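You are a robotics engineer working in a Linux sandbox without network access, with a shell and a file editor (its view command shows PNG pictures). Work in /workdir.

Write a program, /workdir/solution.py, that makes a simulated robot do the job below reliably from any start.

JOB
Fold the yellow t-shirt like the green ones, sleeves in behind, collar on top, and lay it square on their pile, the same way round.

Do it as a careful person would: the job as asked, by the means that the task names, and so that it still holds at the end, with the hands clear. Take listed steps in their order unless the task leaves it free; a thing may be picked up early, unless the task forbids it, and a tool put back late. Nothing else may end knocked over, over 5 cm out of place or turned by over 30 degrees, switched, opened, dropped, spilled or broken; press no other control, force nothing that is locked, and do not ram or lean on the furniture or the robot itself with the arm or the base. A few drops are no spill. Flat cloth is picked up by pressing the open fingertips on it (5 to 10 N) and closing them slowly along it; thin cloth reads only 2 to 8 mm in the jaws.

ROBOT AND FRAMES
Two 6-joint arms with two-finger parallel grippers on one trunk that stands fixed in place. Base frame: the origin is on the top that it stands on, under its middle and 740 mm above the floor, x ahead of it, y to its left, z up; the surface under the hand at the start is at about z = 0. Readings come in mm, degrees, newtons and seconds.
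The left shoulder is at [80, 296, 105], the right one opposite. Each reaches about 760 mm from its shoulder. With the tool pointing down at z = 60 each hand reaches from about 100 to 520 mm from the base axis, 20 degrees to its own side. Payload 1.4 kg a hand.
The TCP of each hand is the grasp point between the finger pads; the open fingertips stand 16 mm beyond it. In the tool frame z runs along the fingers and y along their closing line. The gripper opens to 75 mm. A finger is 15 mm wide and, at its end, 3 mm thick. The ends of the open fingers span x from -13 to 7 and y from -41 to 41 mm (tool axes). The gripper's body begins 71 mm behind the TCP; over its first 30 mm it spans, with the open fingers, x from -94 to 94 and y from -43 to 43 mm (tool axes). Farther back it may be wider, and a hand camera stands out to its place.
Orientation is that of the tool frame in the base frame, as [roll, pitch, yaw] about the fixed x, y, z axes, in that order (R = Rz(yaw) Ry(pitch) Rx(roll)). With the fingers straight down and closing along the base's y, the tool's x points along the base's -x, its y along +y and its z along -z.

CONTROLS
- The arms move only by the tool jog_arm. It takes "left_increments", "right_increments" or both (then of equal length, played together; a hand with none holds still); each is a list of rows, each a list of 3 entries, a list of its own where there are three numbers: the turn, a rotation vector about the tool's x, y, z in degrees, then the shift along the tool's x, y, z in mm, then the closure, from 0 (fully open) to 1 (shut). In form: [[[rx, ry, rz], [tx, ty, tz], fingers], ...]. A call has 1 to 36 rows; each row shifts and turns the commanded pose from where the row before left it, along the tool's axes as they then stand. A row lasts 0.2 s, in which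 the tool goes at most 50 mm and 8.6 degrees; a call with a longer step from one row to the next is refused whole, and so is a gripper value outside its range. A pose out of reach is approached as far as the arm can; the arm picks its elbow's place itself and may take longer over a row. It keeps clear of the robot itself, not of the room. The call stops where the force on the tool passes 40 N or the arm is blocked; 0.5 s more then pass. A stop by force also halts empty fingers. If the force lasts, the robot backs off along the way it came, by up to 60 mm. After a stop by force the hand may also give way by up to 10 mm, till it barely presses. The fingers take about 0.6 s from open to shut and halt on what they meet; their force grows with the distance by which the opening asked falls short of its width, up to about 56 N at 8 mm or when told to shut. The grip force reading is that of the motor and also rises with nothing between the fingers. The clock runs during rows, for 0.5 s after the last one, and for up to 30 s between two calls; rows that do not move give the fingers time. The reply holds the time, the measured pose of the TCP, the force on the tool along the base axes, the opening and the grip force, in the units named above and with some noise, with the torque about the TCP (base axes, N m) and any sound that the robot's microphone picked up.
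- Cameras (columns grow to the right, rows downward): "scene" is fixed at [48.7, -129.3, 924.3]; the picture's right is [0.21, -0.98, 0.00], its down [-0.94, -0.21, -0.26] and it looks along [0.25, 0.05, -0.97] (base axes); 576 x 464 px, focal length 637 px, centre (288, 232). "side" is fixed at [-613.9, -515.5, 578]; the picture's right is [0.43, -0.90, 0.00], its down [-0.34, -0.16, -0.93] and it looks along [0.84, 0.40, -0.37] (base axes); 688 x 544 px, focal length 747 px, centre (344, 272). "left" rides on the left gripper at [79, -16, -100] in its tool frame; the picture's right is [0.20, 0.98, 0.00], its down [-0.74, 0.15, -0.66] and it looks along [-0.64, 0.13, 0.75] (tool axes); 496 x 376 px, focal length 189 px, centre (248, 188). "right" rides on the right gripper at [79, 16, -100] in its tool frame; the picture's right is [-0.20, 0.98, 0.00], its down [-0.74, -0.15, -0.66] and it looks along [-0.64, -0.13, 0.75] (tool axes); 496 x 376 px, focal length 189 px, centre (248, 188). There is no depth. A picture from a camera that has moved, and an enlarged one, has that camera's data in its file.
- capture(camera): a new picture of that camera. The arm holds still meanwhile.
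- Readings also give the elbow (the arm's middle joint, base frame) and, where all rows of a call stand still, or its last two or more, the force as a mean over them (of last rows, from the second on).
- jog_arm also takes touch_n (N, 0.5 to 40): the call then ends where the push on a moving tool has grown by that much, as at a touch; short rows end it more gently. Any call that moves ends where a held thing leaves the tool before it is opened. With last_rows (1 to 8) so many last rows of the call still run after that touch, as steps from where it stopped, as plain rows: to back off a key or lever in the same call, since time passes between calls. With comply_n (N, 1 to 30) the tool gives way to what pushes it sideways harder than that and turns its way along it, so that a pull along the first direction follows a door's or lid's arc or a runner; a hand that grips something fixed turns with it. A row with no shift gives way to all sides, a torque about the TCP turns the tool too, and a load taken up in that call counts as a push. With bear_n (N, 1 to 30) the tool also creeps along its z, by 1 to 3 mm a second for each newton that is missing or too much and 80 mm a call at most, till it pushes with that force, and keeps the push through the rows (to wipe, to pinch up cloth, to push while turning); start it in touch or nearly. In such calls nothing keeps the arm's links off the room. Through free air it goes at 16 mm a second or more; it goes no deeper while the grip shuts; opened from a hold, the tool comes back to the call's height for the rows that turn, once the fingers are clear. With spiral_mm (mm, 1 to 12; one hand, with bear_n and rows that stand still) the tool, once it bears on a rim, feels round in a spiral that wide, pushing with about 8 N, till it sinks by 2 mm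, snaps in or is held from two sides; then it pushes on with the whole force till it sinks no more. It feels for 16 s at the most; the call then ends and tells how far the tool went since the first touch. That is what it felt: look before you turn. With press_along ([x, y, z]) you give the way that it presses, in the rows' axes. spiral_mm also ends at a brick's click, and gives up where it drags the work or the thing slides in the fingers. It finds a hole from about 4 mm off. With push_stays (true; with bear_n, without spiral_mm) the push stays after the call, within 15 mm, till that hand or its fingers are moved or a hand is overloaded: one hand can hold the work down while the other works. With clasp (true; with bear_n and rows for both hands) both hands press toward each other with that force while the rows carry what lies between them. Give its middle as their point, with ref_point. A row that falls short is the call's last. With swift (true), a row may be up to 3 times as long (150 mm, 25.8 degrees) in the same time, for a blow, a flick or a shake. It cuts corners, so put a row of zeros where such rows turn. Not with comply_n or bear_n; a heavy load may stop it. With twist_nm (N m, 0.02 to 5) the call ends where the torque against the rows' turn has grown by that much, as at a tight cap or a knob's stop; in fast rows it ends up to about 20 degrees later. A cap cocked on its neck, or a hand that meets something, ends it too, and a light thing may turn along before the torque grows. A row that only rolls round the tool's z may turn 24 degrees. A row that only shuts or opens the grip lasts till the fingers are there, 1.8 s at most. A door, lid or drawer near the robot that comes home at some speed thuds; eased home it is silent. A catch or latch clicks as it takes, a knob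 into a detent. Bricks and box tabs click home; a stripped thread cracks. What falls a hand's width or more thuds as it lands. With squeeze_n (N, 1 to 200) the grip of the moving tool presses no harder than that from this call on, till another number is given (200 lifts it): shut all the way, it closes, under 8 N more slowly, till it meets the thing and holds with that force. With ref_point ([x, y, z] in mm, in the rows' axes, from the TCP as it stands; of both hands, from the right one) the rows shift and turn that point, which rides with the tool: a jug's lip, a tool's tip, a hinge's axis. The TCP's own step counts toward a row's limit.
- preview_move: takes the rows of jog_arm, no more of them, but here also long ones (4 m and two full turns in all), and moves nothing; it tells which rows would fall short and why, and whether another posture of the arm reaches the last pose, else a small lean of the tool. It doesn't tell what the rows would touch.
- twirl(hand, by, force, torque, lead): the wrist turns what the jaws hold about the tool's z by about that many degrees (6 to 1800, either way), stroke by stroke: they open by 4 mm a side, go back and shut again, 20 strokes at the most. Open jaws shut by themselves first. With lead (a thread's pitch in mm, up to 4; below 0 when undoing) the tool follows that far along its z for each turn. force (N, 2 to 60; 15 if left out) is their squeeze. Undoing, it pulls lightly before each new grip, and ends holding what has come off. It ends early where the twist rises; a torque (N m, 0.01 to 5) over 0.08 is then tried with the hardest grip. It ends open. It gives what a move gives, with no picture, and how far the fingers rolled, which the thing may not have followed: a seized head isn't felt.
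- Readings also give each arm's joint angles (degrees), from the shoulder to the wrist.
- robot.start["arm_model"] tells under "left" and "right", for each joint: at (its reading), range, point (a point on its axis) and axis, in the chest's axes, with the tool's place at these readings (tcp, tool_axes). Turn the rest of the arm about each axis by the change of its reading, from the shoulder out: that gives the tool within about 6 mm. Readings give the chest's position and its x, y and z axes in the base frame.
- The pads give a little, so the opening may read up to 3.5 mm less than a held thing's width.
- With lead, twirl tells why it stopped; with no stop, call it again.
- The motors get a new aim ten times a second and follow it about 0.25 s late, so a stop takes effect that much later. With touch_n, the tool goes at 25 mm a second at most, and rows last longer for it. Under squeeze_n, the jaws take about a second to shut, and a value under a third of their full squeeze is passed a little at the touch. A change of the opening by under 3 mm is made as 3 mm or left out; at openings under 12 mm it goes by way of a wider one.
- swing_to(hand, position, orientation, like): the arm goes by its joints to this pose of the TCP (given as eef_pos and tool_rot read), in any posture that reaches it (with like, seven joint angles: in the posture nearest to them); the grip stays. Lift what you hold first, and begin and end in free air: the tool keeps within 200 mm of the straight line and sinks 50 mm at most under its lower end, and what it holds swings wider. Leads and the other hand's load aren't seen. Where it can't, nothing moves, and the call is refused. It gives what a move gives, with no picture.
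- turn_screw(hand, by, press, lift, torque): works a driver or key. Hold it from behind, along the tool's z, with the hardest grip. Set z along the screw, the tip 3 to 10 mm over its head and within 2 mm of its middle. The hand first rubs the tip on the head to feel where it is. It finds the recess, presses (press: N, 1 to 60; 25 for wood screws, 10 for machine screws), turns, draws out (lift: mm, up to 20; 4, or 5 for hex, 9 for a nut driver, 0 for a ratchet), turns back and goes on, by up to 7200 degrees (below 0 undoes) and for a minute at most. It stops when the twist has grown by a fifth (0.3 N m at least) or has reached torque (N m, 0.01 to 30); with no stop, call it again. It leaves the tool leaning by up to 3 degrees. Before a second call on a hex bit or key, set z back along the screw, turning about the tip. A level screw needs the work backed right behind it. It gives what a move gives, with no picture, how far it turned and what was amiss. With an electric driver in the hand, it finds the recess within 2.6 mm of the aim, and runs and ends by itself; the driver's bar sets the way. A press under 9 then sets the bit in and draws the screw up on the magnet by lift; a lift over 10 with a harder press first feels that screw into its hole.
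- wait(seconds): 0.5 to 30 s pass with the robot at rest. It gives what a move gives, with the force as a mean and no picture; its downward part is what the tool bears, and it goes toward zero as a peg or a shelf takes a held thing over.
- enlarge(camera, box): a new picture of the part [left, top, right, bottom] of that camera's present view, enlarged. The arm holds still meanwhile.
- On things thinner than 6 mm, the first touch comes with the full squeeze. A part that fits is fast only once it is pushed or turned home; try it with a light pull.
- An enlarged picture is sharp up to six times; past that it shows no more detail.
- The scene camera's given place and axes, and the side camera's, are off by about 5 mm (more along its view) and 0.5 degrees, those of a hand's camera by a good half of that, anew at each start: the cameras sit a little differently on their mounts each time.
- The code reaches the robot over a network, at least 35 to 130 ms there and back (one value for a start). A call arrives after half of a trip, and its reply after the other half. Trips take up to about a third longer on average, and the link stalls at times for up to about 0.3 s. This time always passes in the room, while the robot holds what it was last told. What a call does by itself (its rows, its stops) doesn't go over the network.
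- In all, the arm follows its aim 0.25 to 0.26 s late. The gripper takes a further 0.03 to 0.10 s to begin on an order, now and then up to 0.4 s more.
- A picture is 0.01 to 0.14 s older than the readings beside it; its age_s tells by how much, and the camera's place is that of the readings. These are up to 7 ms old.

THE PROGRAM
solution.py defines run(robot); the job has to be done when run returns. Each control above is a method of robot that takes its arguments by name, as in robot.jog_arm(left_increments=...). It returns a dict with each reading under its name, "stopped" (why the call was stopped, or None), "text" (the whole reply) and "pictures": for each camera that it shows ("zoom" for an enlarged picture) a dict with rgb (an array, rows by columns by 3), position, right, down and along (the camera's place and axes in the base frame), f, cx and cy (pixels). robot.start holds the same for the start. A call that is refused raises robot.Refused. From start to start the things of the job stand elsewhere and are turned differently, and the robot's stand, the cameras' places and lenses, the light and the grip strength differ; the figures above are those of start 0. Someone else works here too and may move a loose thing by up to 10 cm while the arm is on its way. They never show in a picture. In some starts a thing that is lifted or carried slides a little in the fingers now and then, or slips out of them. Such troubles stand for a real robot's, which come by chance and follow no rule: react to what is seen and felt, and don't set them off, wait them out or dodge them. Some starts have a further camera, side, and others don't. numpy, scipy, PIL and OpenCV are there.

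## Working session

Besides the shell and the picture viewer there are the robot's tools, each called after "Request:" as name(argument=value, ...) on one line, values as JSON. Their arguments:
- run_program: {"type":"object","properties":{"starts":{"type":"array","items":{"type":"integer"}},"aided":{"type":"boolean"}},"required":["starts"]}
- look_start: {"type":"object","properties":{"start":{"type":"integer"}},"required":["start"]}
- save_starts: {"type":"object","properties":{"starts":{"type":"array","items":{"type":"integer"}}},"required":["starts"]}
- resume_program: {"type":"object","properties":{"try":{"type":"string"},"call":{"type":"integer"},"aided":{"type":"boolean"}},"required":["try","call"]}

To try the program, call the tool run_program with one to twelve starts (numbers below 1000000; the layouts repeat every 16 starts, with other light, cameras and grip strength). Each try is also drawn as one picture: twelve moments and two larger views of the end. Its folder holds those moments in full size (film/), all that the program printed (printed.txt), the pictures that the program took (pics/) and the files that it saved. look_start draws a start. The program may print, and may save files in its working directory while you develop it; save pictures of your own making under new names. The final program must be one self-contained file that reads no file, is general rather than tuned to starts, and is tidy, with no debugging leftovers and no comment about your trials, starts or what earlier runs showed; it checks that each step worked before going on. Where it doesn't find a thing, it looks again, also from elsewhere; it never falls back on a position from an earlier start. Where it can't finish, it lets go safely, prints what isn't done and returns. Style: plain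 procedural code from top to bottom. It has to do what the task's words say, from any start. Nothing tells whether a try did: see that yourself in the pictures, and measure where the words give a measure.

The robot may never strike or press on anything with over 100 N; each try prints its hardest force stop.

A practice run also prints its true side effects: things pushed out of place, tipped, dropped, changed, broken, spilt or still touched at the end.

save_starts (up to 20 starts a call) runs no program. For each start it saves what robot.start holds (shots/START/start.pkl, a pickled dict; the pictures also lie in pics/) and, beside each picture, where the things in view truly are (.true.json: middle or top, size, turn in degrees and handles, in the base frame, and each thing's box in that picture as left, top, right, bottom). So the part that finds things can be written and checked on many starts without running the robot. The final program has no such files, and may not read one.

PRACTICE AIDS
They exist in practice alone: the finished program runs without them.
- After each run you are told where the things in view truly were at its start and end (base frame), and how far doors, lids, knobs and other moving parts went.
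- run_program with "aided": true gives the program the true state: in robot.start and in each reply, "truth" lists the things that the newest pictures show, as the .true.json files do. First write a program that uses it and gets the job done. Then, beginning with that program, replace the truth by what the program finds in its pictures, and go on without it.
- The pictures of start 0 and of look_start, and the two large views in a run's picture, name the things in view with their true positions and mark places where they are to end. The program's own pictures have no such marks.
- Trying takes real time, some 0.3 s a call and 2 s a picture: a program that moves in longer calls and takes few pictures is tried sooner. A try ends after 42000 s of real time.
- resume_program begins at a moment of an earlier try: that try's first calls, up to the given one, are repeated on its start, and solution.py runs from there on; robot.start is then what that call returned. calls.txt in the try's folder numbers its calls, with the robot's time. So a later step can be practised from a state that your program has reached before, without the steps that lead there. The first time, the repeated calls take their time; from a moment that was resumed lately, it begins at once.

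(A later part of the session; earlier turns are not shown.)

```bash
cd /workdir && cat parts/10_arm.py parts/20_hands.py
```

```text
import cv2
import numpy as np
from scipy import interpolate, ndimage, optimize, spatial
from scipy.spatial.transform import Rotation as Rot

# ---------------------------------------------------------------- the arms
# A hand's pose is [x, y, z, tilt, lean, spin, closure]: the fingertips stand at x, y, z; the fingers
# tilt from straight down away from the arm's base, lean sideways, and spin about themselves.

SIDE = {"left": 1.0, "right": -1.0}
OTHER = {"left": "right", "right": "left"}
DOWN = np.diag([-1.0, 1.0, -1.0])
UPPER_ARM, FOREARM, FOREARM_BEND = 264.0, 252.2, 13.76
WRIST, HAND, HAND_OFFSET = 74.0, 165.7, 44.5
FINGERTIPS = np.array([-3.0, 0.0, 16.0])
JOINT_LOW = np.array([-135.0, -83.0, 7.0, -84.0, 8.0, -113.0])
JOINT_HIGH = np.array([135.0, 113.0, 169.0, 84.0, 172.0, 113.0])
MAST = np.array([[0.0, 0.0, 0.0], [0.0, 0.0, 70.0], [-200.0, 0.0, 750.0]])
UP = np.array([0.0, 0.0, 1.0])

room = {"wall": (np.array([0.70, 0.714, 0.0]), 541.0)}
aim = {}
last = {}


class Unfinished(Exception):
    """The job cannot go on; the message tells why."""


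def unit(v):
    return np.asarray(v, float) / max(np.linalg.norm(v), 1e-9)


def heading(v):
    return np.degrees(np.arctan2(v[1], v[0]))


def toward(degrees):
    return np.array([np.cos(np.radians(degrees)), np.sin(np.radians(degrees))])


def left_of(v):
    return np.array([-v[1], v[0]])


def wrap(degrees):
    return (degrees + 180.0) % 360.0 - 180.0


def foot(hand):
    return np.array([60.0, 300.0 * SIDE[hand], 0.0])


def reach(hand, p):
    return np.linalg.norm(p[:2] - foot(hand)[:2])


def facing(hand, p):
    p = np.asarray(p, float)
    return np.degrees(np.arctan2(p[..., 1] - foot(hand)[1], p[..., 0] - foot(hand)[0]))


def axes_of(hand, poses):
    """Tool axes (n, 3, 3) of poses (n, 7)."""
    poses = np.atleast_2d(poses)
    wrist = Rot.from_euler("YXZ", poses[:, 3:6] * [-1, 1, -1], degrees=True)
    return (Rot.from_euler("z", facing(hand, poses)[:, None], degrees=True) * wrist).as_matrix() @ DOWN


def pose_of(hand, p, axes, closure):
    """The pose with the fingertips at p and these tool axes; or one pose for each of many axes."""
    turned = Rot.from_euler("z", -facing(hand, p), degrees=True) * Rot.from_matrix(axes @ DOWN)
    poses = np.zeros(np.shape(axes)[:-2] + (7,))
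    poses[..., :3], poses[..., 3:6], poses[..., 6] = p, turned.as_euler("YXZ", degrees=True) * [-1, 1, -1], closure
    return poses


def posture(hand, poses):
    """Joint angles and the places of the arm's parts for poses (n, 7)."""
    poses = np.atleast_2d(poses)
    R = axes_of(hand, poses)
    p = poses[:, :3] - R @ FINGERTIPS
    x, z = R[:, :, 0], R[:, :, 2]
    root = foot(hand) + 105.0 * UP
    w = p - HAND_OFFSET * x - HAND * z - root
    yaw = np.arctan2(w[:, 1], w[:, 0])
    out = np.stack([np.cos(yaw), np.sin(yaw), 0 * yaw], 1)
    pitch = np.arctan2((z * out).sum(1), z[:, 2]) % (2 * np.pi)
    r = (w * out).sum(1) - 20.0 - WRIST * np.sin(pitch)
    h = w[:, 2] - WRIST * np.cos(pitch)
    cosine = (r * r + h * h - UPPER_ARM ** 2 - FOREARM ** 2) / (2 * UPPER_ARM * FOREARM)
    bend = np.arccos(np.clip(cosine, -1, 1))
    shoulder = np.arctan2(r, h) - np.arctan2(FOREARM * np.sin(bend), UPPER_ARM + FOREARM * np.cos(bend))
    elbow = bend + np.radians(FOREARM_BEND)
    x0 = np.cos(pitch)[:, None] * out - np.sin(pitch)[:, None] * UP
    roll = np.arctan2((x * np.cross(z, x0)).sum(1), (x * x0).sum(1))
    swing = np.arccos(np.clip((z * np.cross(UP, out)).sum(1), -1, 1))
    angles = np.degrees(np.stack([yaw, shoulder, elbow, pitch - shoulder - elbow, swing, roll], 1))
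    parts = {
        "shoulder": root + 20.0 * out,
        "elbow": root + (20.0 + UPPER_ARM * np.sin(shoulder))[:, None] * out + UPPER_ARM * np.cos(shoulder)[:, None] * UP,
        "wrist": root + (20.0 + r)[:, None] * out + h[:, None] * UP,
        "cuff": root + w,
        "body": p + R @ np.array([-44.0, 0.0, -90.0]),
        "camera": p + R @ np.array([79.0, -16.0 * SIDE[hand], -100.0]),
        "motor": root + w - 50.0 * x0,
        "tip": poses[:, :3],
    }
    return angles, 200.0 * (np.interp(poses[:, 2], [15.0, 40.0, 160.0], [0.68, 0.84, 0.95]) - cosine), parts


def segment_distance(p, a, b):
    d = b - a
    s = np.clip(((p - a) * d).sum(-1) / (d * d).sum(-1), 0, 1)
    return np.linalg.norm(p - a - s[..., None] * d, axis=-1)


def slack(hand, poses):
    """How far poses stay inside the joints' ranges and clear of robot and room; below 0 they don't."""
    angles, stretch, parts = posture(hand, poses)
    normal, wall = room["wall"]
    gaps = [segment_distance(parts["camera"], parts["shoulder"], parts["elbow"]) - 62.0,
            np.linalg.norm(parts["camera"] - parts["shoulder"], axis=1) - 85.0,
            parts["camera"][:, 2] - 32.0, parts["body"][:, 2] - 48.0]
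    for name, radius in (("tip", 22.0), ("camera", 28.0), ("body", 62.0), ("cuff", 50.0), ("motor", 45.0), ("wrist", 55.0)):
        at = parts[name]
        gaps += [wall - 10.0 - radius - at @ normal,
                 segment_distance(at, foot(hand), foot(hand) + 105.0 * UP) - 45.0 - radius,
                 segment_distance(at, MAST[0], MAST[1]) - 55.0 - radius,
                 segment_distance(at, MAST[1], MAST[2]) - 28.0 - radius]
    in_range = np.minimum(angles - JOINT_LOW, JOINT_HIGH - angles).min(1)
    return np.minimum(np.minimum(in_range, stretch), np.min(gaps, axis=0) / 2.0)


def arm_balls(hand, poses):
    """The arm as a chain of balls: middles (n, m, 3) and radii (m)."""
    parts = posture(hand, poses)[2]
    balls = [(parts["camera"], 26.0), (parts["body"], 60.0), (parts["cuff"], 48.0), (parts["motor"], 42.0), (parts["tip"], 14.0),
             (0.5 * (parts["tip"] + parts["body"]), 38.0)]
    for a, b in (("shoulder", "elbow"), ("elbow", "wrist")):
        balls += [(parts[a] + s * (parts[b] - parts[a]) + 20.0 * UP, 48.0) for s in (0.25, 0.5, 0.75, 1.0)]
    return np.stack([b[0] for b in balls], 1), np.array([b[1] for b in balls])


def arms_apart(left, right):
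    """The gap between the two arms for paired poses."""
    a, ra = arm_balls("left", left)
    b, rb = arm_balls("right", right)
    return (np.linalg.norm(a[:, :, None] - b[:, None], axis=3) - ra[:, None] - rb).min((1, 2))


def within_reach(hand, poses):
    """The poses, each with its tilt changed as little as the arm needs."""
    poses = np.array(np.atleast_2d(poses), float)
    changes = np.array(sorted(np.arange(-60.0, 121.0, 3.0), key=abs))
    tried = np.repeat(poses[:, None], len(changes), 1)
    tried[:, :, 3] += changes
    room_left = slack(hand, tried.reshape(-1, 7)).reshape(len(poses), -1)
    return tried[np.arange(len(poses)), np.argmax(np.minimum(room_left, 0.0), axis=1)]


def plan_paths(routes, speed):
    """One pose a row for each hand, through its waypoints; the hands pass their waypoints together."""
    count = max(len(r) for r in routes.values())
    points = {h: np.array([aim[h]] + [r[min(i, len(r) - 1)] for i in range(count)], float)
              for h, r in routes.items()}
    spans = np.max([np.abs(np.diff(w, axis=0) * [1, 1, 1, 3, 3, 3, 60]).max(1) for w in points.values()], axis=0)
    marks = np.concatenate([[0.0]] + [i + np.linspace(0, 1, int(s / 12.0) + 2)[1:] for i, s in enumerate(spans)])
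    fine, cost = {}, np.full(len(marks) - 1, 1e-4)
    for hand, w in points.items():
        path = within_reach(hand, np.stack([np.interp(marks, np.arange(count + 1), c) for c in w.T], 1))
        path[1:-1, 3] = ndimage.uniform_filter1d(path[:, 3], 3, mode="nearest")[1:-1]
        path[0] = w[0]
        R = Rot.from_matrix(axes_of(hand, path))
        turn = np.degrees((R[:-1].inv() * R[1:]).magnitude())
        shift = np.linalg.norm(np.diff(path[:, :3] - R.apply(FINGERTIPS), axis=0), axis=1)
        cost = np.max([cost, shift / (0.2 * speed), turn / (8.0 if speed <= 245 else 16.0), np.abs(np.diff(path[:, 6])) / 0.34], axis=0)
        fine[hand] = path
    clock = np.concatenate([[0.0], np.cumsum(cost)])
    ticks = np.linspace(0, clock[-1], int(np.ceil(clock[-1] - 1e-6)) + 1)[1:]
    return {h: np.stack([np.interp(ticks, clock, c) for c in path.T], 1) for h, path in fine.items()}


def measured(hand):
    axes = Rot.from_euler("xyz", last[hand + "_tool_rot"], degrees=True).as_matrix()
    gap = last[hand + "_finger_gap"]
    closure = 1.0 if gap < 12.0 else opening(gap)
    return pose_of(hand, np.array(last[hand + "_eef_pos"], float) + axes @ FINGERTIPS, axes, closure)


def anchor(robot, hand):
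    """Makes the commanded pose known again: the hand is sent to where it stands."""
    aim[hand] = measured(hand)
    try:
        last.update(robot.swing_to(hand=hand, position=last[hand + "_eef_pos"], orientation=last[hand + "_tool_rot"]))
    except robot.Refused as e:
        log("ANCHOR", e)  # DEV
        pass


def rows_of(hand, path):
    """The rows that take a hand from where it is aimed through a path's poses."""
    poses = np.vstack([aim[hand], path])
    R = Rot.from_matrix(axes_of(hand, poses))
    turns = (R[:-1].inv() * R[1:]).as_rotvec(degrees=True)
    shifts = R[:-1].inv().apply(np.diff(poses[:, :3] - R.apply(FINGERTIPS), axis=0))
    return [[t.tolist(), s.tolist(), float(np.clip(c, 0, 1))] for t, s, c in zip(turns, shifts, poses[1:, 6])]


def play(robot, paths):
    """Sends the hands along paths of one pose a row. False if the robot stopped short."""
    count = max(len(p) for p in paths.values())
    paths = {h: np.asarray(p)[np.minimum(np.arange(count), len(p) - 1)] for h, p in paths.items()}
    for first in range(0, count, 36):
        rows = {hand + "_increments": rows_of(hand, path[first:first + 36]) for hand, path in paths.items()}
        swift = any(np.linalg.norm(turn) > 8.55 or np.linalg.norm(shift) > 49.5 for some in rows.values() for turn, shift, _ in some)
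        reply = robot.jog_arm(**rows, **({"swift": True} if swift else {}))
        last.update(reply)
        for hand, path in paths.items():
            aim[hand] = np.array(path[first:first + 36][-1])
        if reply["stopped"] or any("out of reach" in key for key in reply):
            log("STOP", reply["stopped"], [str(v)[:90] for k, v in reply.items() if "out of reach" in k], [(measured(h)[:3].round().tolist(), last[h + "_force"]) for h in paths])  # DEV
            for hand in paths:
                anchor(robot, hand)
            return False
    return True


def move(robot, routes, speed=240.0, rest=0):
    paths = plan_paths(routes, speed)
    check_paths(paths)  # DEV
    return play(robot, {h: np.vstack([p] + [p[-1:]] * rest) for h, p in paths.items()})


def changed(pose, xy=None, z=None, tilt=None, lean=None, spin=None, closure=None):
    """A copy of a pose with some of its values replaced."""
    pose = np.array(pose, float)
    for where, value in ((slice(0, 2), xy), (2, z), (3, tilt), (4, lean), (5, spin), (6, closure)):
        if value is not None:
            pose[where] = value
    return pose


def opening(mm):
    return 1.0 - mm / 75.0


# ---------------------------------------------------------------- handling cloth

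ELBOW_ROOM = 36.0


def parked(hand):
    """A pose that leaves the table free for the scene camera."""
    return np.array([*{"left": (60.0, 480.0), "right": (130.0, -510.0)}[hand], 110.0, 0.0, 0.0, 0.0, opening(40)])


def ready(hand):
    """The pose by way of which a hand leaves its parking place and returns to it."""
    return changed(parked(hand), xy=foot(hand)[:2] + [190.0, -20.0 * SIDE[hand]], z=130.0)


def grip_choices(hand, xy, closing, leeway, z):
    """Poses that pinch at a point along a heading, as (cost, pose), best first."""
    ways = np.array([(closing + half + turn, tilt, lean, abs(turn), abs(lean))
                     for half in (0.0, 180.0) for turn in np.arange(-leeway, leeway + 1.0, 15.0)
                     for tilt in np.arange(-60.0, 61.0, 5.0) for lean in (0.0, -10.0, 10.0, -20.0, 20.0)])
    axes = Rot.from_euler("ZYX", np.stack([ways[:, 0] - 90.0, -ways[:, 1], ways[:, 2]], 1), degrees=True).as_matrix() @ DOWN
    poses = pose_of(hand, np.array([xy[0], xy[1], z]), axes, 0.0)
    out = 10.0 * unit(xy - foot(hand)[:2])
    fits = np.min([slack(hand, poses + [*step, 0, 0, 0, 0]) for step in ((0, 0, 0), (*out, 30), (*-out, 30))], axis=0) >= 0
    radial = np.abs(np.sin(np.radians(poses[:, 5]))) * max(reach(hand, xy) - 380.0, 0.0)
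    cost = np.abs(ways[:, 1]) + 4.0 * ways[:, 4] + 0.35 * ways[:, 3] + 0.04 * np.abs(poses[:, 5]) + 0.4 * radial
    return [(cost[i], poses[i]) for i in np.argsort(cost) if fits[i]]


def holds(hand):
    return 0.8 < last[hand + "_finger_gap"] < 25.0 and aim[hand][6] > 0.99


def route_to(hand, pose, clear):
    """Waypoints through free air to a pose."""
    route = [changed(aim[hand], z=max(aim[hand][2], clear))]
    if SIDE[hand] * (aim[hand][1] - foot(hand)[1]) > 60.0 and aim[hand][0] < 200.0:
        route.append(changed(ready(hand), spin=0.4 * pose[5], closure=pose[6]))
    return route + [changed(pose, z=max(pose[2], clear)), pose]


def give_of(hand, xy):
    """How far beyond the fingertips the soft arm has to be sent to press with about 7 N."""
    return 13.0 + 0.04 * max(reach(hand, xy) - 240.0, 0.0)


def droop_of(hand, xy):
    """How much lower than they read the fingertips of a far stretched arm may stand."""
    return 0.12 * max(reach(hand, xy) - 430.0, 0.0)


def closing_line(hand, pose, way):
    """The level direction in which the fingers close, the one of its two senses that lies nearer to way."""
    line = unit(axes_of(hand, pose)[0, :2, 1])
    return line if line @ way > 0 else -line


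def pinch(robot, grips, inward, wanted=None, gap=36.0, clear=75.0, press=True):
    """Presses the open fingertips on the cloth and closes them. grips: hand -> pose; inward: hand -> way into the cloth.

    With wanted (hand -> depth) a hand takes an edge: its camera sets one finger about so far inside that edge,
    and the hand moves as it closes, so that this finger stands still.
    Returns the holds: for each hand its pose and how far inside the edge it has closed."""
    lines = {h: closing_line(h, g, inward[h]) for h, g in grips.items()}
    slides = {h: (0.5 * gap if wanted else 8.0) * line for h, line in lines.items()}
    shorts = {h: (0.9 if wanted else 0.0) * droop_of(h, g) * toward(facing(h, g)) for h, g in grips.items()}
    starts = {h: within_reach(h, changed(g, g[:2] - slides[h] + shorts[h], closure=opening(gap)))[0] for h, g in grips.items()}
    hovers = {h: changed(s, z=s[2] + 20.0 + droop_of(h, s)) for h, s in starts.items()}
    routes = {h: route_to(h, hover, starts[h][2] + clear) for h, hover in hovers.items()}
    longest = max(len(r) for r in routes.values())
    if not move(robot, {h: r[:1] * (longest - len(r)) + r for h, r in routes.items()}, speed=300.0):
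        return {}
    show("  hover", grips)  # DEV
    lows = {h: changed(s, s[:2] - 0.5 * np.clip(measured(h)[:2] - s[:2], -12.0, 12.0),
                       s[2] + (7.0 - 0.8 * give_of(h, s) + 0.5 * droop_of(h, s) if press else 0.0)) for h, s in starts.items()}
    play(robot, {h: np.array([0.5 * (hovers[h] + low), low, low]) for h, low in lows.items()})
    wanted, astray = wanted or dict.fromkeys(grips, 0.0), list(grips) if wanted else []
    depths = dict(wanted)
    for moves_left in (2, 1, 0):
        paths = {}
        for hand in astray:
            lowest = measured(hand)[:3] - 10.0 * abs(axes_of(hand, measured(hand))[0, 2, 0]) * UP
            inside = edge_under(robot.capture(camera=hand)["pictures"][hand], lowest, lines[hand])
            depths[hand] = wanted[hand] if inside is None else inside + 0.5 * gap
            log("  edge", hand, inside, measured(hand)[:3].round())  # DEV
            step = np.clip(wanted[hand] - depths[hand], -25.0, 25.0)
            low = within_reach(hand, changed(lows[hand], lows[hand][:2] + step * lines[hand]))[0]
            if abs(step) > 7.0 and moves_left and np.linalg.norm(low[:2]) > 138.0:
                top = max(hovers[hand][2], measured(hand)[2] + 18.0 + droop_of(hand, low))
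                lifted, over, lows[hand] = changed(lows[hand], z=top), changed(low, z=top), low
                paths[hand] = np.array([lifted, lifted, lifted, over, over, 0.5 * (over + low), low, low])
        astray = list(paths)
        if paths:
            play(robot, paths)
    held, paths = {}, {}
    for hand, grip in grips.items():
        at, slide = measured(hand), slides[hand]
        deeper = max(aim[hand][2] - at[2] + give_of(hand, at), 3.0) if press else 0.0
        back = unit(foot(hand)[:2] - at[:2])
        pressed = changed(aim[hand], aim[hand][:2] + 0.7 * deeper * back, aim[hand][2] - deeper)
        shut = changed(pressed, pressed[:2] + slide + 0.6 * droop_of(hand, at) * back, pressed[2] - 2.0, closure=1.0)
        paths[hand] = np.vstack([0.5 * (aim[hand] + pressed), np.linspace(pressed, shut, 6), shut])
        held[hand] = (changed(grip, at[:2] + slide, at[2], closure=1.0),
                      wanted[hand] + np.clip(depths[hand] - wanted[hand], -10.0, 10.0))
    for _ in range(3):
        if play(robot, paths):
            break
        paths = {h: np.vstack([np.linspace(aim[h], path[-1], 7)[1:], path[-1]]) for h, path in paths.items()}
    show("  pinch", grips)  # DEV
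    return held


def take_hold(robot, grips, inward, depths=None, gap=36.0, least=0.0, aside=0.0):
    """Pinches; a hand that holds nothing, or less than least, tries again farther in and aside. Returns the holds, or None."""
    if grips is None:
        log("NO GRIP")  # DEV
        return None
    held = pinch(robot, grips, inward, depths, gap)
    again = {h: changed(g, g[:2] + 6.0 * inward[h] + aside) for h, g in grips.items() if not holds(h) or last[h + "_finger_gap"] < least}
    if again:
        move(robot, {h: [changed(aim[h], closure=opening(30.0)), changed(aim[h], z=grips[h][2] + 50.0, closure=opening(30.0))] for h in again})
        held.update(pinch(robot, again, inward, depths and {h: depths[h] + 6.0 for h in again}, gap + 6.0, 50.0))
    if all(holds(hand) for hand in grips):
        return held
    let_go(robot)
    return None


def carry(robot, routes, speed, rest=0):
    """Moves hands that hold cloth. If one loses it or is stopped on the way, both set it down and the answer is False."""
    arrived = move(robot, routes, speed, rest) or all(np.linalg.norm(aim[h][:3] - route[-1][:3]) < 45.0 for h, route in routes.items())
    if arrived and all(holds(hand) for hand in routes):
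        return True
    let_go(robot)
    return False


def set_down(robot, routes, speed):
    """Carries cloth along routes; their last step makes up for how far the soft arms have trailed until then."""
    if not carry(robot, {h: route[:-1] for h, route in routes.items()}, speed):
        return False
    lags = {h: np.clip(aim[h][:2] - measured(h)[:2], -12.0, 12.0) for h in routes}
    return carry(robot, {h: [changed(route[-1], route[-1][:2] + lags[h])] for h, route in routes.items()}, 0.7 * speed)


def held_at(hand, xy, z):
    """The pose of a hand that holds cloth at a point, as upright as it can."""
    return changed(aim[hand], xy, z, tilt=min(aim[hand][3], 20.0), lean=0.0)


def is_parked(hand):
    return np.linalg.norm(aim[hand][:3] - parked(hand)[:3]) < 1.0


def park(robot, leads):
    """Sends hands to their parking places by way of leads (hand -> waypoints); one by one if they are stopped."""
    routes = {h: lead + [ready(h), parked(h)] for h, lead in leads.items() if not is_parked(h)}
    if not routes or move(robot, routes, speed=300.0):
        return
    for hand in 2 * list(routes):
        clear = changed(aim[hand], aim[hand][:2] + 0.25 * (ready(hand)[:2] - aim[hand][:2]), max(aim[hand][2], 100.0) + 20.0)
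        if is_parked(hand) or move(robot, {hand: [clear, ready(hand), parked(hand)]}):
            continue
        axes = axes_of(hand, ready(hand))[0]
        try:
            last.update(robot.swing_to(hand=hand, position=(ready(hand)[:3] - axes @ FINGERTIPS).tolist(),
                                       orientation=Rot.from_matrix(axes).as_euler("xyz", degrees=True).tolist()))
            aim[hand] = changed(ready(hand), closure=aim[hand][6])
        except robot.Refused:
            continue


def let_go(robot, away=None, gap=24.0, hands=tuple(SIDE), stay=False):
    """Lowers what the hands hold, opens them, strokes the cloth out along away (hand -> step) and parks them.

    A hand that lies on its side rises as it opens, so that its lower finger doesn't press on what is under it."""
    shut = [hand for hand in hands if aim[hand][6] > 0.9]
    high = [hand for hand in shut if holds(hand) and aim[hand][2] > 90.0]
    if high:
        move(robot, {h: [changed(aim[h], z=70.0)] for h in high})
    if shut:
        rises = {h: 1.8 + gap * max(abs(axes_of(h, aim[h])[0, 2, 1]) - 0.5, 0.0) for h in shut}
        play(robot, {h: np.array([changed(aim[h], z=aim[h][2] + k * rises[h], closure=opening(gap)) for k in (0.5, 0.9, 1.0)]) for h in shut})
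    leads = {h: 2 * [changed(aim[h], z=max(aim[h][2], 110.0))] for h in hands}
    for hand in shut:
        off = aim[hand][:2] + (away[hand] if away else 0.0)
        leads[hand] = [changed(aim[hand], off, aim[hand][2] + (25.0 if aim[hand][3] < 60.0 else 6.0), closure=opening(gap)),
                       changed(aim[hand], off + 30.0 * unit(ready(hand)[:2] - off), aim[hand][2] + 80.0, closure=opening(gap))]
    if stay:
        move(robot, leads, speed=300.0)
    else:
        park(robot, leads)


def carried(hand, grip, xy, z, upright=1.0, turn=0.0):
    """The pose of a hand that has carried its hold elsewhere, turned it, and come so much of the way upright."""
    spin = grip[5] + wrap(facing(hand, xy) - facing(hand, grip)) - turn
    return changed(grip, xy, z, (1.0 - upright) * grip[3], (1.0 - upright) * grip[4], spin, 1.0)


def grips_for(wishes, z=0.0):
    """The best poses to pinch with, or None. wishes: hand -> (point, closing heading, leeway)."""
    choices = {}
    for hand, (xy, closing, leeway) in wishes.items():
        choices[hand] = grip_choices(hand, np.asarray(xy, float), closing, leeway, z)[:100]
        if not choices[hand]:
            return None
    if len(choices) == 1:
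        return {hand: found[0][1] for hand, found in choices.items()}
    pairs = sorted(((a + b, left, right) for a, left in choices["left"] for b, right in choices["right"]), key=lambda p: p[0])
    clear = arms_apart(np.array([p[1] for p in pairs]), np.array([p[2] for p in pairs])) >= ELBOW_ROOM
    return dict(zip(SIDE, pairs[np.argmax(clear)][1:])) if clear.any() else None


def leaned_apart(routes, gap=ELBOW_ROOM):
    """Routes of both hands, with the hands leaned and spun as little as it takes to keep the arms a gap apart."""
    leans, spins = np.array([(lean, spin) for lean in np.arange(0.0, 41.0, 5.0) for spin in (0.0, -15.0, 15.0)]).T
    i, j = np.indices((len(leans), len(leans))).reshape(2, -1)
    cost = leans[i] ** 2 + leans[j] ** 2 + 2.0 * (spins[i] ** 2 + spins[j] ** 2)
    result = {hand: [] for hand in SIDE}
    for poses in zip(routes["left"], routes["right"]):
        hinge = np.array([*left_of(unit(poses[0][:2] - poses[1][:2])), 0.0])
        tried = []
        for hand, pose in zip(SIDE, poses):
            turns = Rot.from_rotvec(np.outer(leans, SIDE[hand] * hinge), degrees=True) * Rot.from_rotvec(np.outer(spins, UP), degrees=True)
            tried.append(within_reach(hand, pose_of(hand, pose[:3], turns.as_matrix() @ axes_of(hand, pose)[0], pose[6])))
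        fits = np.minimum(slack("left", tried[0]), 0.0)[i] + np.minimum(slack("right", tried[1]), 0.0)[j]
        best = np.argmax(300.0 * (np.minimum(arms_apart(tried[0][i], tried[1][j]), gap) + 3.0 * fits) - cost)
        result["left"].append(tried[0][i[best]])
        result["right"].append(tried[1][j[best]])
    return result


def tipped(hand, pose, way, degrees):
    """The pose with the hand's body leaned toward a level direction."""
    turn = Rot.from_rotvec(degrees * np.array([*left_of(unit(way)), 0.0]), degrees=True)
    return pose_of(hand, pose[:3], turn.as_matrix() @ axes_of(hand, pose)[0], pose[6])


def arc(hand, hold, step, end, rise, tip, turn=0.0):
    """Waypoints that carry a held edge over by a step and turn it; the hand ends higher by end and leaned that way by tip."""
    lift = 0.5 * give_of(hand, hold)
    route = [changed(hold, z=hold[2] + lift)]
    for s in np.linspace(0.0, 1.0, 7)[1:]:
        xy = hold[:2] + (0.5 - 0.5 * np.cos(np.pi * s)) * step
        z = hold[2] + lift + (end - lift) * s + rise * np.linalg.norm(step) * np.sin(np.pi * s)
        route.append(tipped(hand, carried(hand, hold, xy, z, s, s * turn), step, tip * s))
    return route
```

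```bash
cd /workdir && cat parts/30_sight.py parts/40_pile.py
```

```text
# ---------------------------------------------------------------- seeing
# Pictures are redrawn as seen from straight above, on one grid over the table.

CELL = 2.0
GRID = np.stack(np.meshgrid(np.arange(-160.0, 800.0, CELL), np.arange(-760.0, 620.0, CELL), indexing="ij"), -1)


def cells_of(places):
    """The rows and the columns of the grid at which places (n, 2) lie."""
    return tuple(np.clip(np.rint(np.nan_to_num((places - GRID[0, 0]) / CELL)), 0, np.array(GRID.shape[:2]) - 1).astype(int).T)


def project(picture, points):
    """Pixel (column, row) and depth of points (..., 3)."""
    d = np.asarray(points, float) - picture["position"]
    depth = d @ np.asarray(picture["along"], float)
    scale = picture["f"] / np.maximum(depth, 1.0)
    return np.stack([picture["cx"] + scale * (d @ np.asarray(picture["right"], float)),
                     picture["cy"] + scale * (d @ np.asarray(picture["down"], float))], -1), depth


def sample(picture, xy, z):
    """The picture's colours at places (rows, columns, 2) of a level plane, and which of them it shows."""
    pixels, depth = project(picture, np.concatenate([xy, np.full(xy.shape[:2] + (1,), float(z))], -1))
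    rgb = np.asarray(picture["rgb"], np.float32)
    shown = (depth > 20.0) & (pixels > 1.0).all(-1) & (pixels < np.array(rgb.shape[1::-1]) - 1.0).all(-1)
    pixels = np.clip(pixels - 0.5, -5.0, 5000.0).astype(np.float32)
    return cv2.remap(cv2.GaussianBlur(rgb, (0, 0), 0.8), pixels[..., 0], pixels[..., 1], cv2.INTER_LINEAR), shown


def tints(colours):
    """How yellow and how green colours are, whatever their brightness."""
    r, g, b = np.moveaxis(np.log(colours + 4.0), -1, 0)
    return (g - b) - 0.6 * (r - g), g - r


def largest_patch(mask, least=1.0):
    """The largest patch of a mask, with those that have at least this share of its size."""
    labels, count = ndimage.label(ndimage.binary_opening(mask, iterations=1))
    if not count:
        return np.zeros_like(mask)
    sizes = np.bincount(labels.ravel())[1:]
    return ndimage.binary_fill_holes(np.isin(labels, 1 + np.flatnonzero(sizes >= least * sizes.max())))


def yellow_mask(colours, shown, least):
    """Where the yellow cloth is, told from the bare table round it."""
    yellow, green = tints(colours)
    lit = shown & (colours.max(-1) > 0.3 * np.percentile(colours.max(-1)[shown], 80))
    warm = lit & (green < -0.03)
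    if warm.sum() < 200:
        return np.zeros_like(shown)
    table, cloth = np.percentile(yellow[warm], [20.0, 99.0])
    if cloth - table < 0.2:
        return np.zeros_like(shown)
    for _ in range(3):
        mask = largest_patch(shown & (green < 0.0) & (colours.max(-1) > 25.0) & (yellow > 0.5 * (table + cloth)), least)
        rim = ndimage.binary_dilation(mask, iterations=12) & ~ndimage.binary_dilation(mask, iterations=3) & warm
        if mask.sum() < 50 or rim.sum() < 50:
            break
        table, cloth = np.median(yellow[rim]), np.median(yellow[mask])
    return mask


def outline_of(mask):
    contour = max(cv2.findContours(mask.astype(np.uint8), cv2.RETR_EXTERNAL, cv2.CHAIN_APPROX_NONE)[0], key=len)[:, 0]
    return GRID[contour[:, 1], contour[:, 0]]


def on_table(xy):
    normal, wall = room["wall"]
    return (xy @ normal[:2] < wall - 3.0) & (xy @ normal[:2] > -240.0)


def with_hidden_corners(mask, shown):
    """The mask with the corners that the picture's border cuts off: their two edges are carried on until they meet."""
    outline, whole = outline_of(mask), mask.astype(np.uint8)
    cut = ndimage.binary_dilation(~shown, iterations=3)[cells_of(outline)]
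    for first in np.flatnonzero(cut & ~np.roll(cut, 1)):
        count = np.argmin(np.roll(cut, -first))
        a, p, q, b = np.roll(outline, -first, axis=0)[np.array([-40, 0, count, count + 40]) % len(outline)]
        lengths = np.linalg.lstsq(np.stack([unit(p - a), unit(b - q)], 1), q - p, rcond=None)[0]
        if count > 5 and (0.0 < lengths).all() and (lengths < 170.0).all():
            cv2.fillConvexPoly(whole, np.transpose(cells_of(np.array([p, p + lengths[0] * unit(p - a), q]))[::-1]).astype(np.int32), 1)
    return ndimage.binary_fill_holes(whole)


def shirt_in(picture, z=4.0, least=1.0):
    """The places that the yellow shirt and its print cover, its outline, and where the bare table shows; or None."""
    colours, in_view = sample(picture, GRID, z)
    shown = in_view & on_table(GRID)
    mask = yellow_mask(colours, shown, least) if shown.any() else shown
    if mask.sum() * CELL ** 2 < 4000.0:
        return None
    sealed = ndimage.binary_fill_holes(mask | ndimage.binary_closing(mask, iterations=6))
    printed = ndimage.binary_opening(sealed & (colours[..., 2] > colours[..., 0] + 3.0) & (colours[..., 2] > colours[..., 1]))
    mask = with_hidden_corners(ndimage.binary_fill_holes(mask | printed), in_view)
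    warmth, light = np.log((colours[..., 0] + 4.0) / (colours[..., 2] + 4.0)), colours.max(-1)
    bare = shown & ~mask & (warmth > np.median(warmth[shown & ~mask]) - 0.16) & (light > 0.42 * np.median(light[shown]))
    return {"mask": mask, "points": GRID[mask], "outline": outline_of(mask), "area": mask.sum() * CELL ** 2, "print": GRID[printed],
            "bare": bare, "picture": picture}


def edges_along(points, origin, axis, stations):
    """The cloth's right and left edges (offsets to the left of an axis) at stations along that axis."""
    along, across = (points - origin) @ axis, (points - origin) @ left_of(axis)
    slices = [across[np.abs(along - v) <= 2.5] for v in stations]
    return np.array([(s.min(), s.max()) if len(s) else (np.nan, np.nan) for s in slices])


def stitched(shirt, middle, inward, offsets, edge):
    """Whether a line of stitches runs just inside an edge; edge is how far inward it lies at offsets from its middle."""
    along, steps = np.arange(offsets[0], offsets[-1]), np.arange(-45.0, 70.0)
    colours, _ = sample(shirt["picture"], middle - along[:, None, None] * left_of(inward) + steps[:, None] * inward, 6.0)
    line = ndimage.gaussian_filter(np.log(colours[..., :2].sum(-1) + 8.0), (4.0, 1.2), order=(0, 2))
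    near = np.abs(steps - np.interp(along, offsets, edge)[:, None] - 16.0) < 8.0
    return np.percentile((line * near).max(1), 15.0) > 0.012


def reach_past(shirt, places, out):
    """How far the cloth reaches past places, along out; nan where something hides its edge."""
    past = np.array([edges_along(shirt["points"], place, -left_of(out), [0.0])[0, 1] for place in places])
    return np.where(shirt["bare"][cells_of(places + np.outer(past + 9.0, out))], past, np.nan)


def body_frame(shirt, axis):
    """The middle of the hem, the direction to the collar, the width and the length of a shirt that lies flat."""
    points = shirt["points"]
    hem = points.mean(0)
    for _ in range(3):
        hem = hem + axis * np.percentile((points - hem) @ axis, 1.0)
        stations = np.arange(35.0, 230.0, 8.0)
        edges = edges_along(points, hem, axis, stations)
        seen = np.isfinite(edges[:, 0])
        slope, offset = np.polyfit(stations[seen], edges[seen].mean(1), 1)
        hem, axis = hem + offset * left_of(axis), unit(axis + slope * left_of(axis))
    ends = edges_along(points, hem, -left_of(axis), np.arange(-60.0, 61.0, 10.0))
    start = np.nanmedian(ends[:, 0])
    return {"hem": hem + start * axis, "axis": axis, "width": np.nanmedian(edges[:, 1] - edges[:, 0]) + CELL,
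            "length": np.nanpercentile(ends[:, 1], 75) - start + CELL}


def box_of(shirt, axis):
    """The rectangle that a folded shirt fills, with how fully it does and how far anything sticks out of it."""
    origin = shirt["points"].mean(0)
    best = None
    for turn in np.arange(-24.0, 25.0, 1.0):
        way = toward(heading(axis) + turn)
        frame = np.array([way, left_of(way)])
        local = (shirt["points"] - origin) @ frame.T
        low, high = np.percentile(local, [1.5, 98.5], axis=0)
        size = (high - low) / 0.97
        if best is None or size.prod() < best["size"].prod():
            best = {"middle": origin + 0.5 * (low + high) @ frame, "axis": way, "size": size, "fill": shirt["area"] / size.prod(),
                    "out": (np.abs(local - 0.5 * (low + high)) - 0.5 * size).max()}
    return best


def edge_under(picture, tips, inward):
    """How far inside the cloth's edge the point between the fingertips stands, along inward; None if no edge shows."""
    steps = np.arange(-62.0, 62.5, 1.0)
    near = left_of(inward) * np.sign(left_of(inward) @ (np.asarray(picture["position"], float)[:2] - tips[:2]))
    colours, _ = sample(picture, tips[:2] + steps[None, :, None] * inward + np.arange(6.0, 15.0, 2.0)[:, None, None] * near, tips[2] + 2.0)
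    yellow = np.median(tints(colours)[0], axis=0)
    yellow = np.clip(yellow, *np.percentile(yellow, [20.0, 80.0]))
    rise = np.convolve(yellow, np.repeat([1.0, -1.0], 12) / 12.0, "valid")
    return -(steps[np.argmax(rise)] + 11.5) if rise.max() > 0.1 else None


def plate_seen(picture, hand):
    """Where the inner end of an arm's base plate seems to be, and where it is; None if it is out of view."""
    x, y = np.meshgrid(np.arange(-25.0, 145.5, 0.5), np.arange(145.0, 265.5, 0.5), indexing="ij")
    plate = (np.abs(x - foot(hand)[0]) < 35.0) & (y > 200.0)
    colours, shown = sample(picture, np.stack([x, SIDE[hand] * y], -1)[50:-50, 50:-50], 2.0)
    if shown.mean() < 0.3:
        return None
    dark, bright = np.percentile(colours.sum(-1)[shown], [3.0, 80.0])
    vote = shown * np.clip(4.0 * (0.5 * (dark + bright) - colours.sum(-1)) / (bright - dark + 1.0), -1.0, 1.0)
    fit = cv2.matchTemplate(2.0 * plate.astype(np.float32) - 1.0, vote.astype(np.float32), cv2.TM_CCORR) / np.abs(vote).sum()
    if fit.max() < 0.8:
        return None
    shift = 25.0 - 0.5 * np.array(np.unravel_index(np.argmax(fit), fit.shape))
    place = np.array([foot(hand)[0], 200.0 * SIDE[hand], 2.0])
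    return place + [shift[0], SIDE[hand] * shift[1], 0.0], place


def remounted(picture, error):
    """The picture with its camera shifted (mm) and turned (degrees) by error."""
    turn = Rot.from_rotvec(error[3:], degrees=True)
    axes = {k: turn.apply(np.array(picture[k], float)) for k in ("right", "down", "along")}
    return {**picture, **axes, "position": np.asarray(picture["position"], float) + error[:3]}


def scene_error(picture):
    """How the scene camera sits on its mount, judged by the robot's own base plates."""
    marks = [mark for mark in (plate_seen(picture, hand) for hand in SIDE) if mark]

    def misfit(error):
        pixels = [project(remounted(picture, error), true)[0] - project(picture, seen)[0] for seen, true in marks]
        return np.concatenate(pixels + [error / [5.0, 5.0, 8.0, 0.5, 0.5, 0.5]])

    return optimize.least_squares(misfit, np.zeros(6)).x


# ---------------------------------------------------------------- the pile
# A folded shirt is known by its middle and the direction to its collar.

PILE_TOP = 40.0
FOLDED = np.array([228.0, 186.0])
PILE_CORNER = np.array([112.0, 88.0])
HALF_TOP = np.array([[-110.0, 0.0], [-109.0, 76.0], [-99.0, 86.0], [88.0, 89.0], [98.0, 63.0], [110.0, 50.0], [100.0, 24.0], [98.0, 0.0]])


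def frame_of(axis):
    return np.array([axis, left_of(axis)])


def rays_to_plane(picture, pixels, z):
    """Where pixels (n, 2) lie on a level plane."""
    slopes = (pixels - [picture["cx"], picture["cy"]]) / picture["f"]
    rays = slopes @ np.array([picture["right"], picture["down"]], float) + picture["along"]
    position = np.asarray(picture["position"], float)
    return position[:2] + rays[:, :2] * ((z - position[2]) / np.minimum(rays[:, 2:], -1e-3))


def green_mask(colours, shown):
    """Where the green cloth is, and where there is light enough to tell."""
    light = colours.sum(-1)
    r, g, b = np.moveaxis(np.log(colours + 4.0), -1, 0)
    lit = shown & (light > 0.3 * np.percentile(light[shown], 70))
    return (g - r > max(np.percentile((g - r)[lit], 20.0) + 0.14, 0.04)) & (g - b > 0.04), lit


def green_top(picture):
    """The upper face of the pile: places that it covers, places of its print, and pixels of its free edge."""
    colours, shown = sample(picture, GRID, PILE_TOP)
    if (shown & on_table(GRID)).sum() < 5000:
        return None
    greenish, lit = green_mask(colours, shown & on_table(GRID))
    green, light = largest_patch(lit & greenish), colours.sum(-1)
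    if green.sum() * CELL ** 2 < 5000.0:
        return None
    blue = lit & (colours[..., 2] > 1.16 * colours[..., 1]) & ndimage.binary_dilation(green, iterations=8)
    top = largest_patch(green & (light > 0.72 * np.median(light[green])) | ndimage.binary_dilation(blue, iterations=2))
    hidden = ~shown | ndimage.binary_opening(~lit & ~greenish, iterations=3)
    free = top & ~ndimage.binary_erosion(top) & ~ndimage.binary_dilation(hidden, iterations=4)
    if blue.sum() < 30 or free.sum() < 60:
        return None
    return GRID[top], GRID[blue], project(picture, np.column_stack([GRID[free], np.full(free.sum(), PILE_TOP)]))[0][::2]


def pile_corner(picture, tips, axis):
    """Where the right corner of the pile's crease lies, as the fingertips will find it; None if it doesn't show."""
    steps = np.arange(-140.0, 140.0, CELL)
    colours, shown = sample(picture, tips[:2] + steps[:, None, None] * axis + steps[None, :, None] * left_of(axis), PILE_TOP - 4.0)
    greenish, lit = green_mask(colours, shown)
    green = largest_patch(greenish & lit)
    columns = np.flatnonzero(green.any(0))
    if len(columns) < 25:
        return None
    return tips[:2] + np.median(steps[np.argmax(green[:, columns[10:40]], axis=0)]) * axis + steps[columns[0]] * left_of(axis)


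def off_outline(points, middle, axis):
    """How far points lie from the outline of a folded shirt."""
    local = np.stack([(points - middle) @ axis, np.abs((points - middle) @ left_of(axis))], 1)
    return segment_distance(local[:, None], HALF_TOP[:-1], HALF_TOP[1:]).min(1)


def drooped(picture, tips, droop):
    """A hand's picture, with the hand turned about its fingertips (degrees about x and y) and raised (mm) by droop."""
    turn, lever = np.array([droop[0], droop[1], 0.0]), np.asarray(picture["position"], float) - tips
    return remounted(picture, np.concatenate([Rot.from_rotvec(turn, degrees=True).apply(lever) - lever + droop[2] * UP, turn]))


def pile_in(picture, tips, known=None):
    """The pile in a hand's picture, as the fingertips will find it, with the hand's droop; None if it doesn't show.

    known is where its middle has been found from close by."""
    top = green_top(picture)
    if top is None:
        return None
    covered, printed, edge = top

    def misfit(x):
        off = off_outline(rays_to_plane(drooped(picture, tips, x[3:]), edge, PILE_TOP), x[:2], toward(x[2]))
        return np.concatenate([off / 4.0, x[3:] / [3.0, 3.0, 10.0], np.tile((x[:2] - known) / 4.0, 20) if known is not None else []])

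    middle = covered.mean(0)
    to_collar = middle - printed.mean(0)
    fits = [optimize.least_squares(misfit, [*middle, heading(to_collar) + turn, 0.0, 0.0, 0.0], loss="soft_l1", f_scale=0.7, max_nfev=25)
            for turn in (-40.0, 0.0, 40.0)]
    x = min(fits, key=lambda fit: fit.cost).x
    fit = np.percentile(misfit(x)[:len(edge)], 80)
    sure = np.linalg.norm(to_collar - 43.0 * toward(x[2])) < 15.0 and fit < 1.5 and np.abs(x[3:5]).max() < 10.0
    log("PILE", last.get("time"), x.round(1), (4.0 * fit).round(1), sure)  # DEV
    return {"middle": x[:2] if sure else middle, "axis": toward(x[2]), "droop": x[3:], "sure": sure}
```

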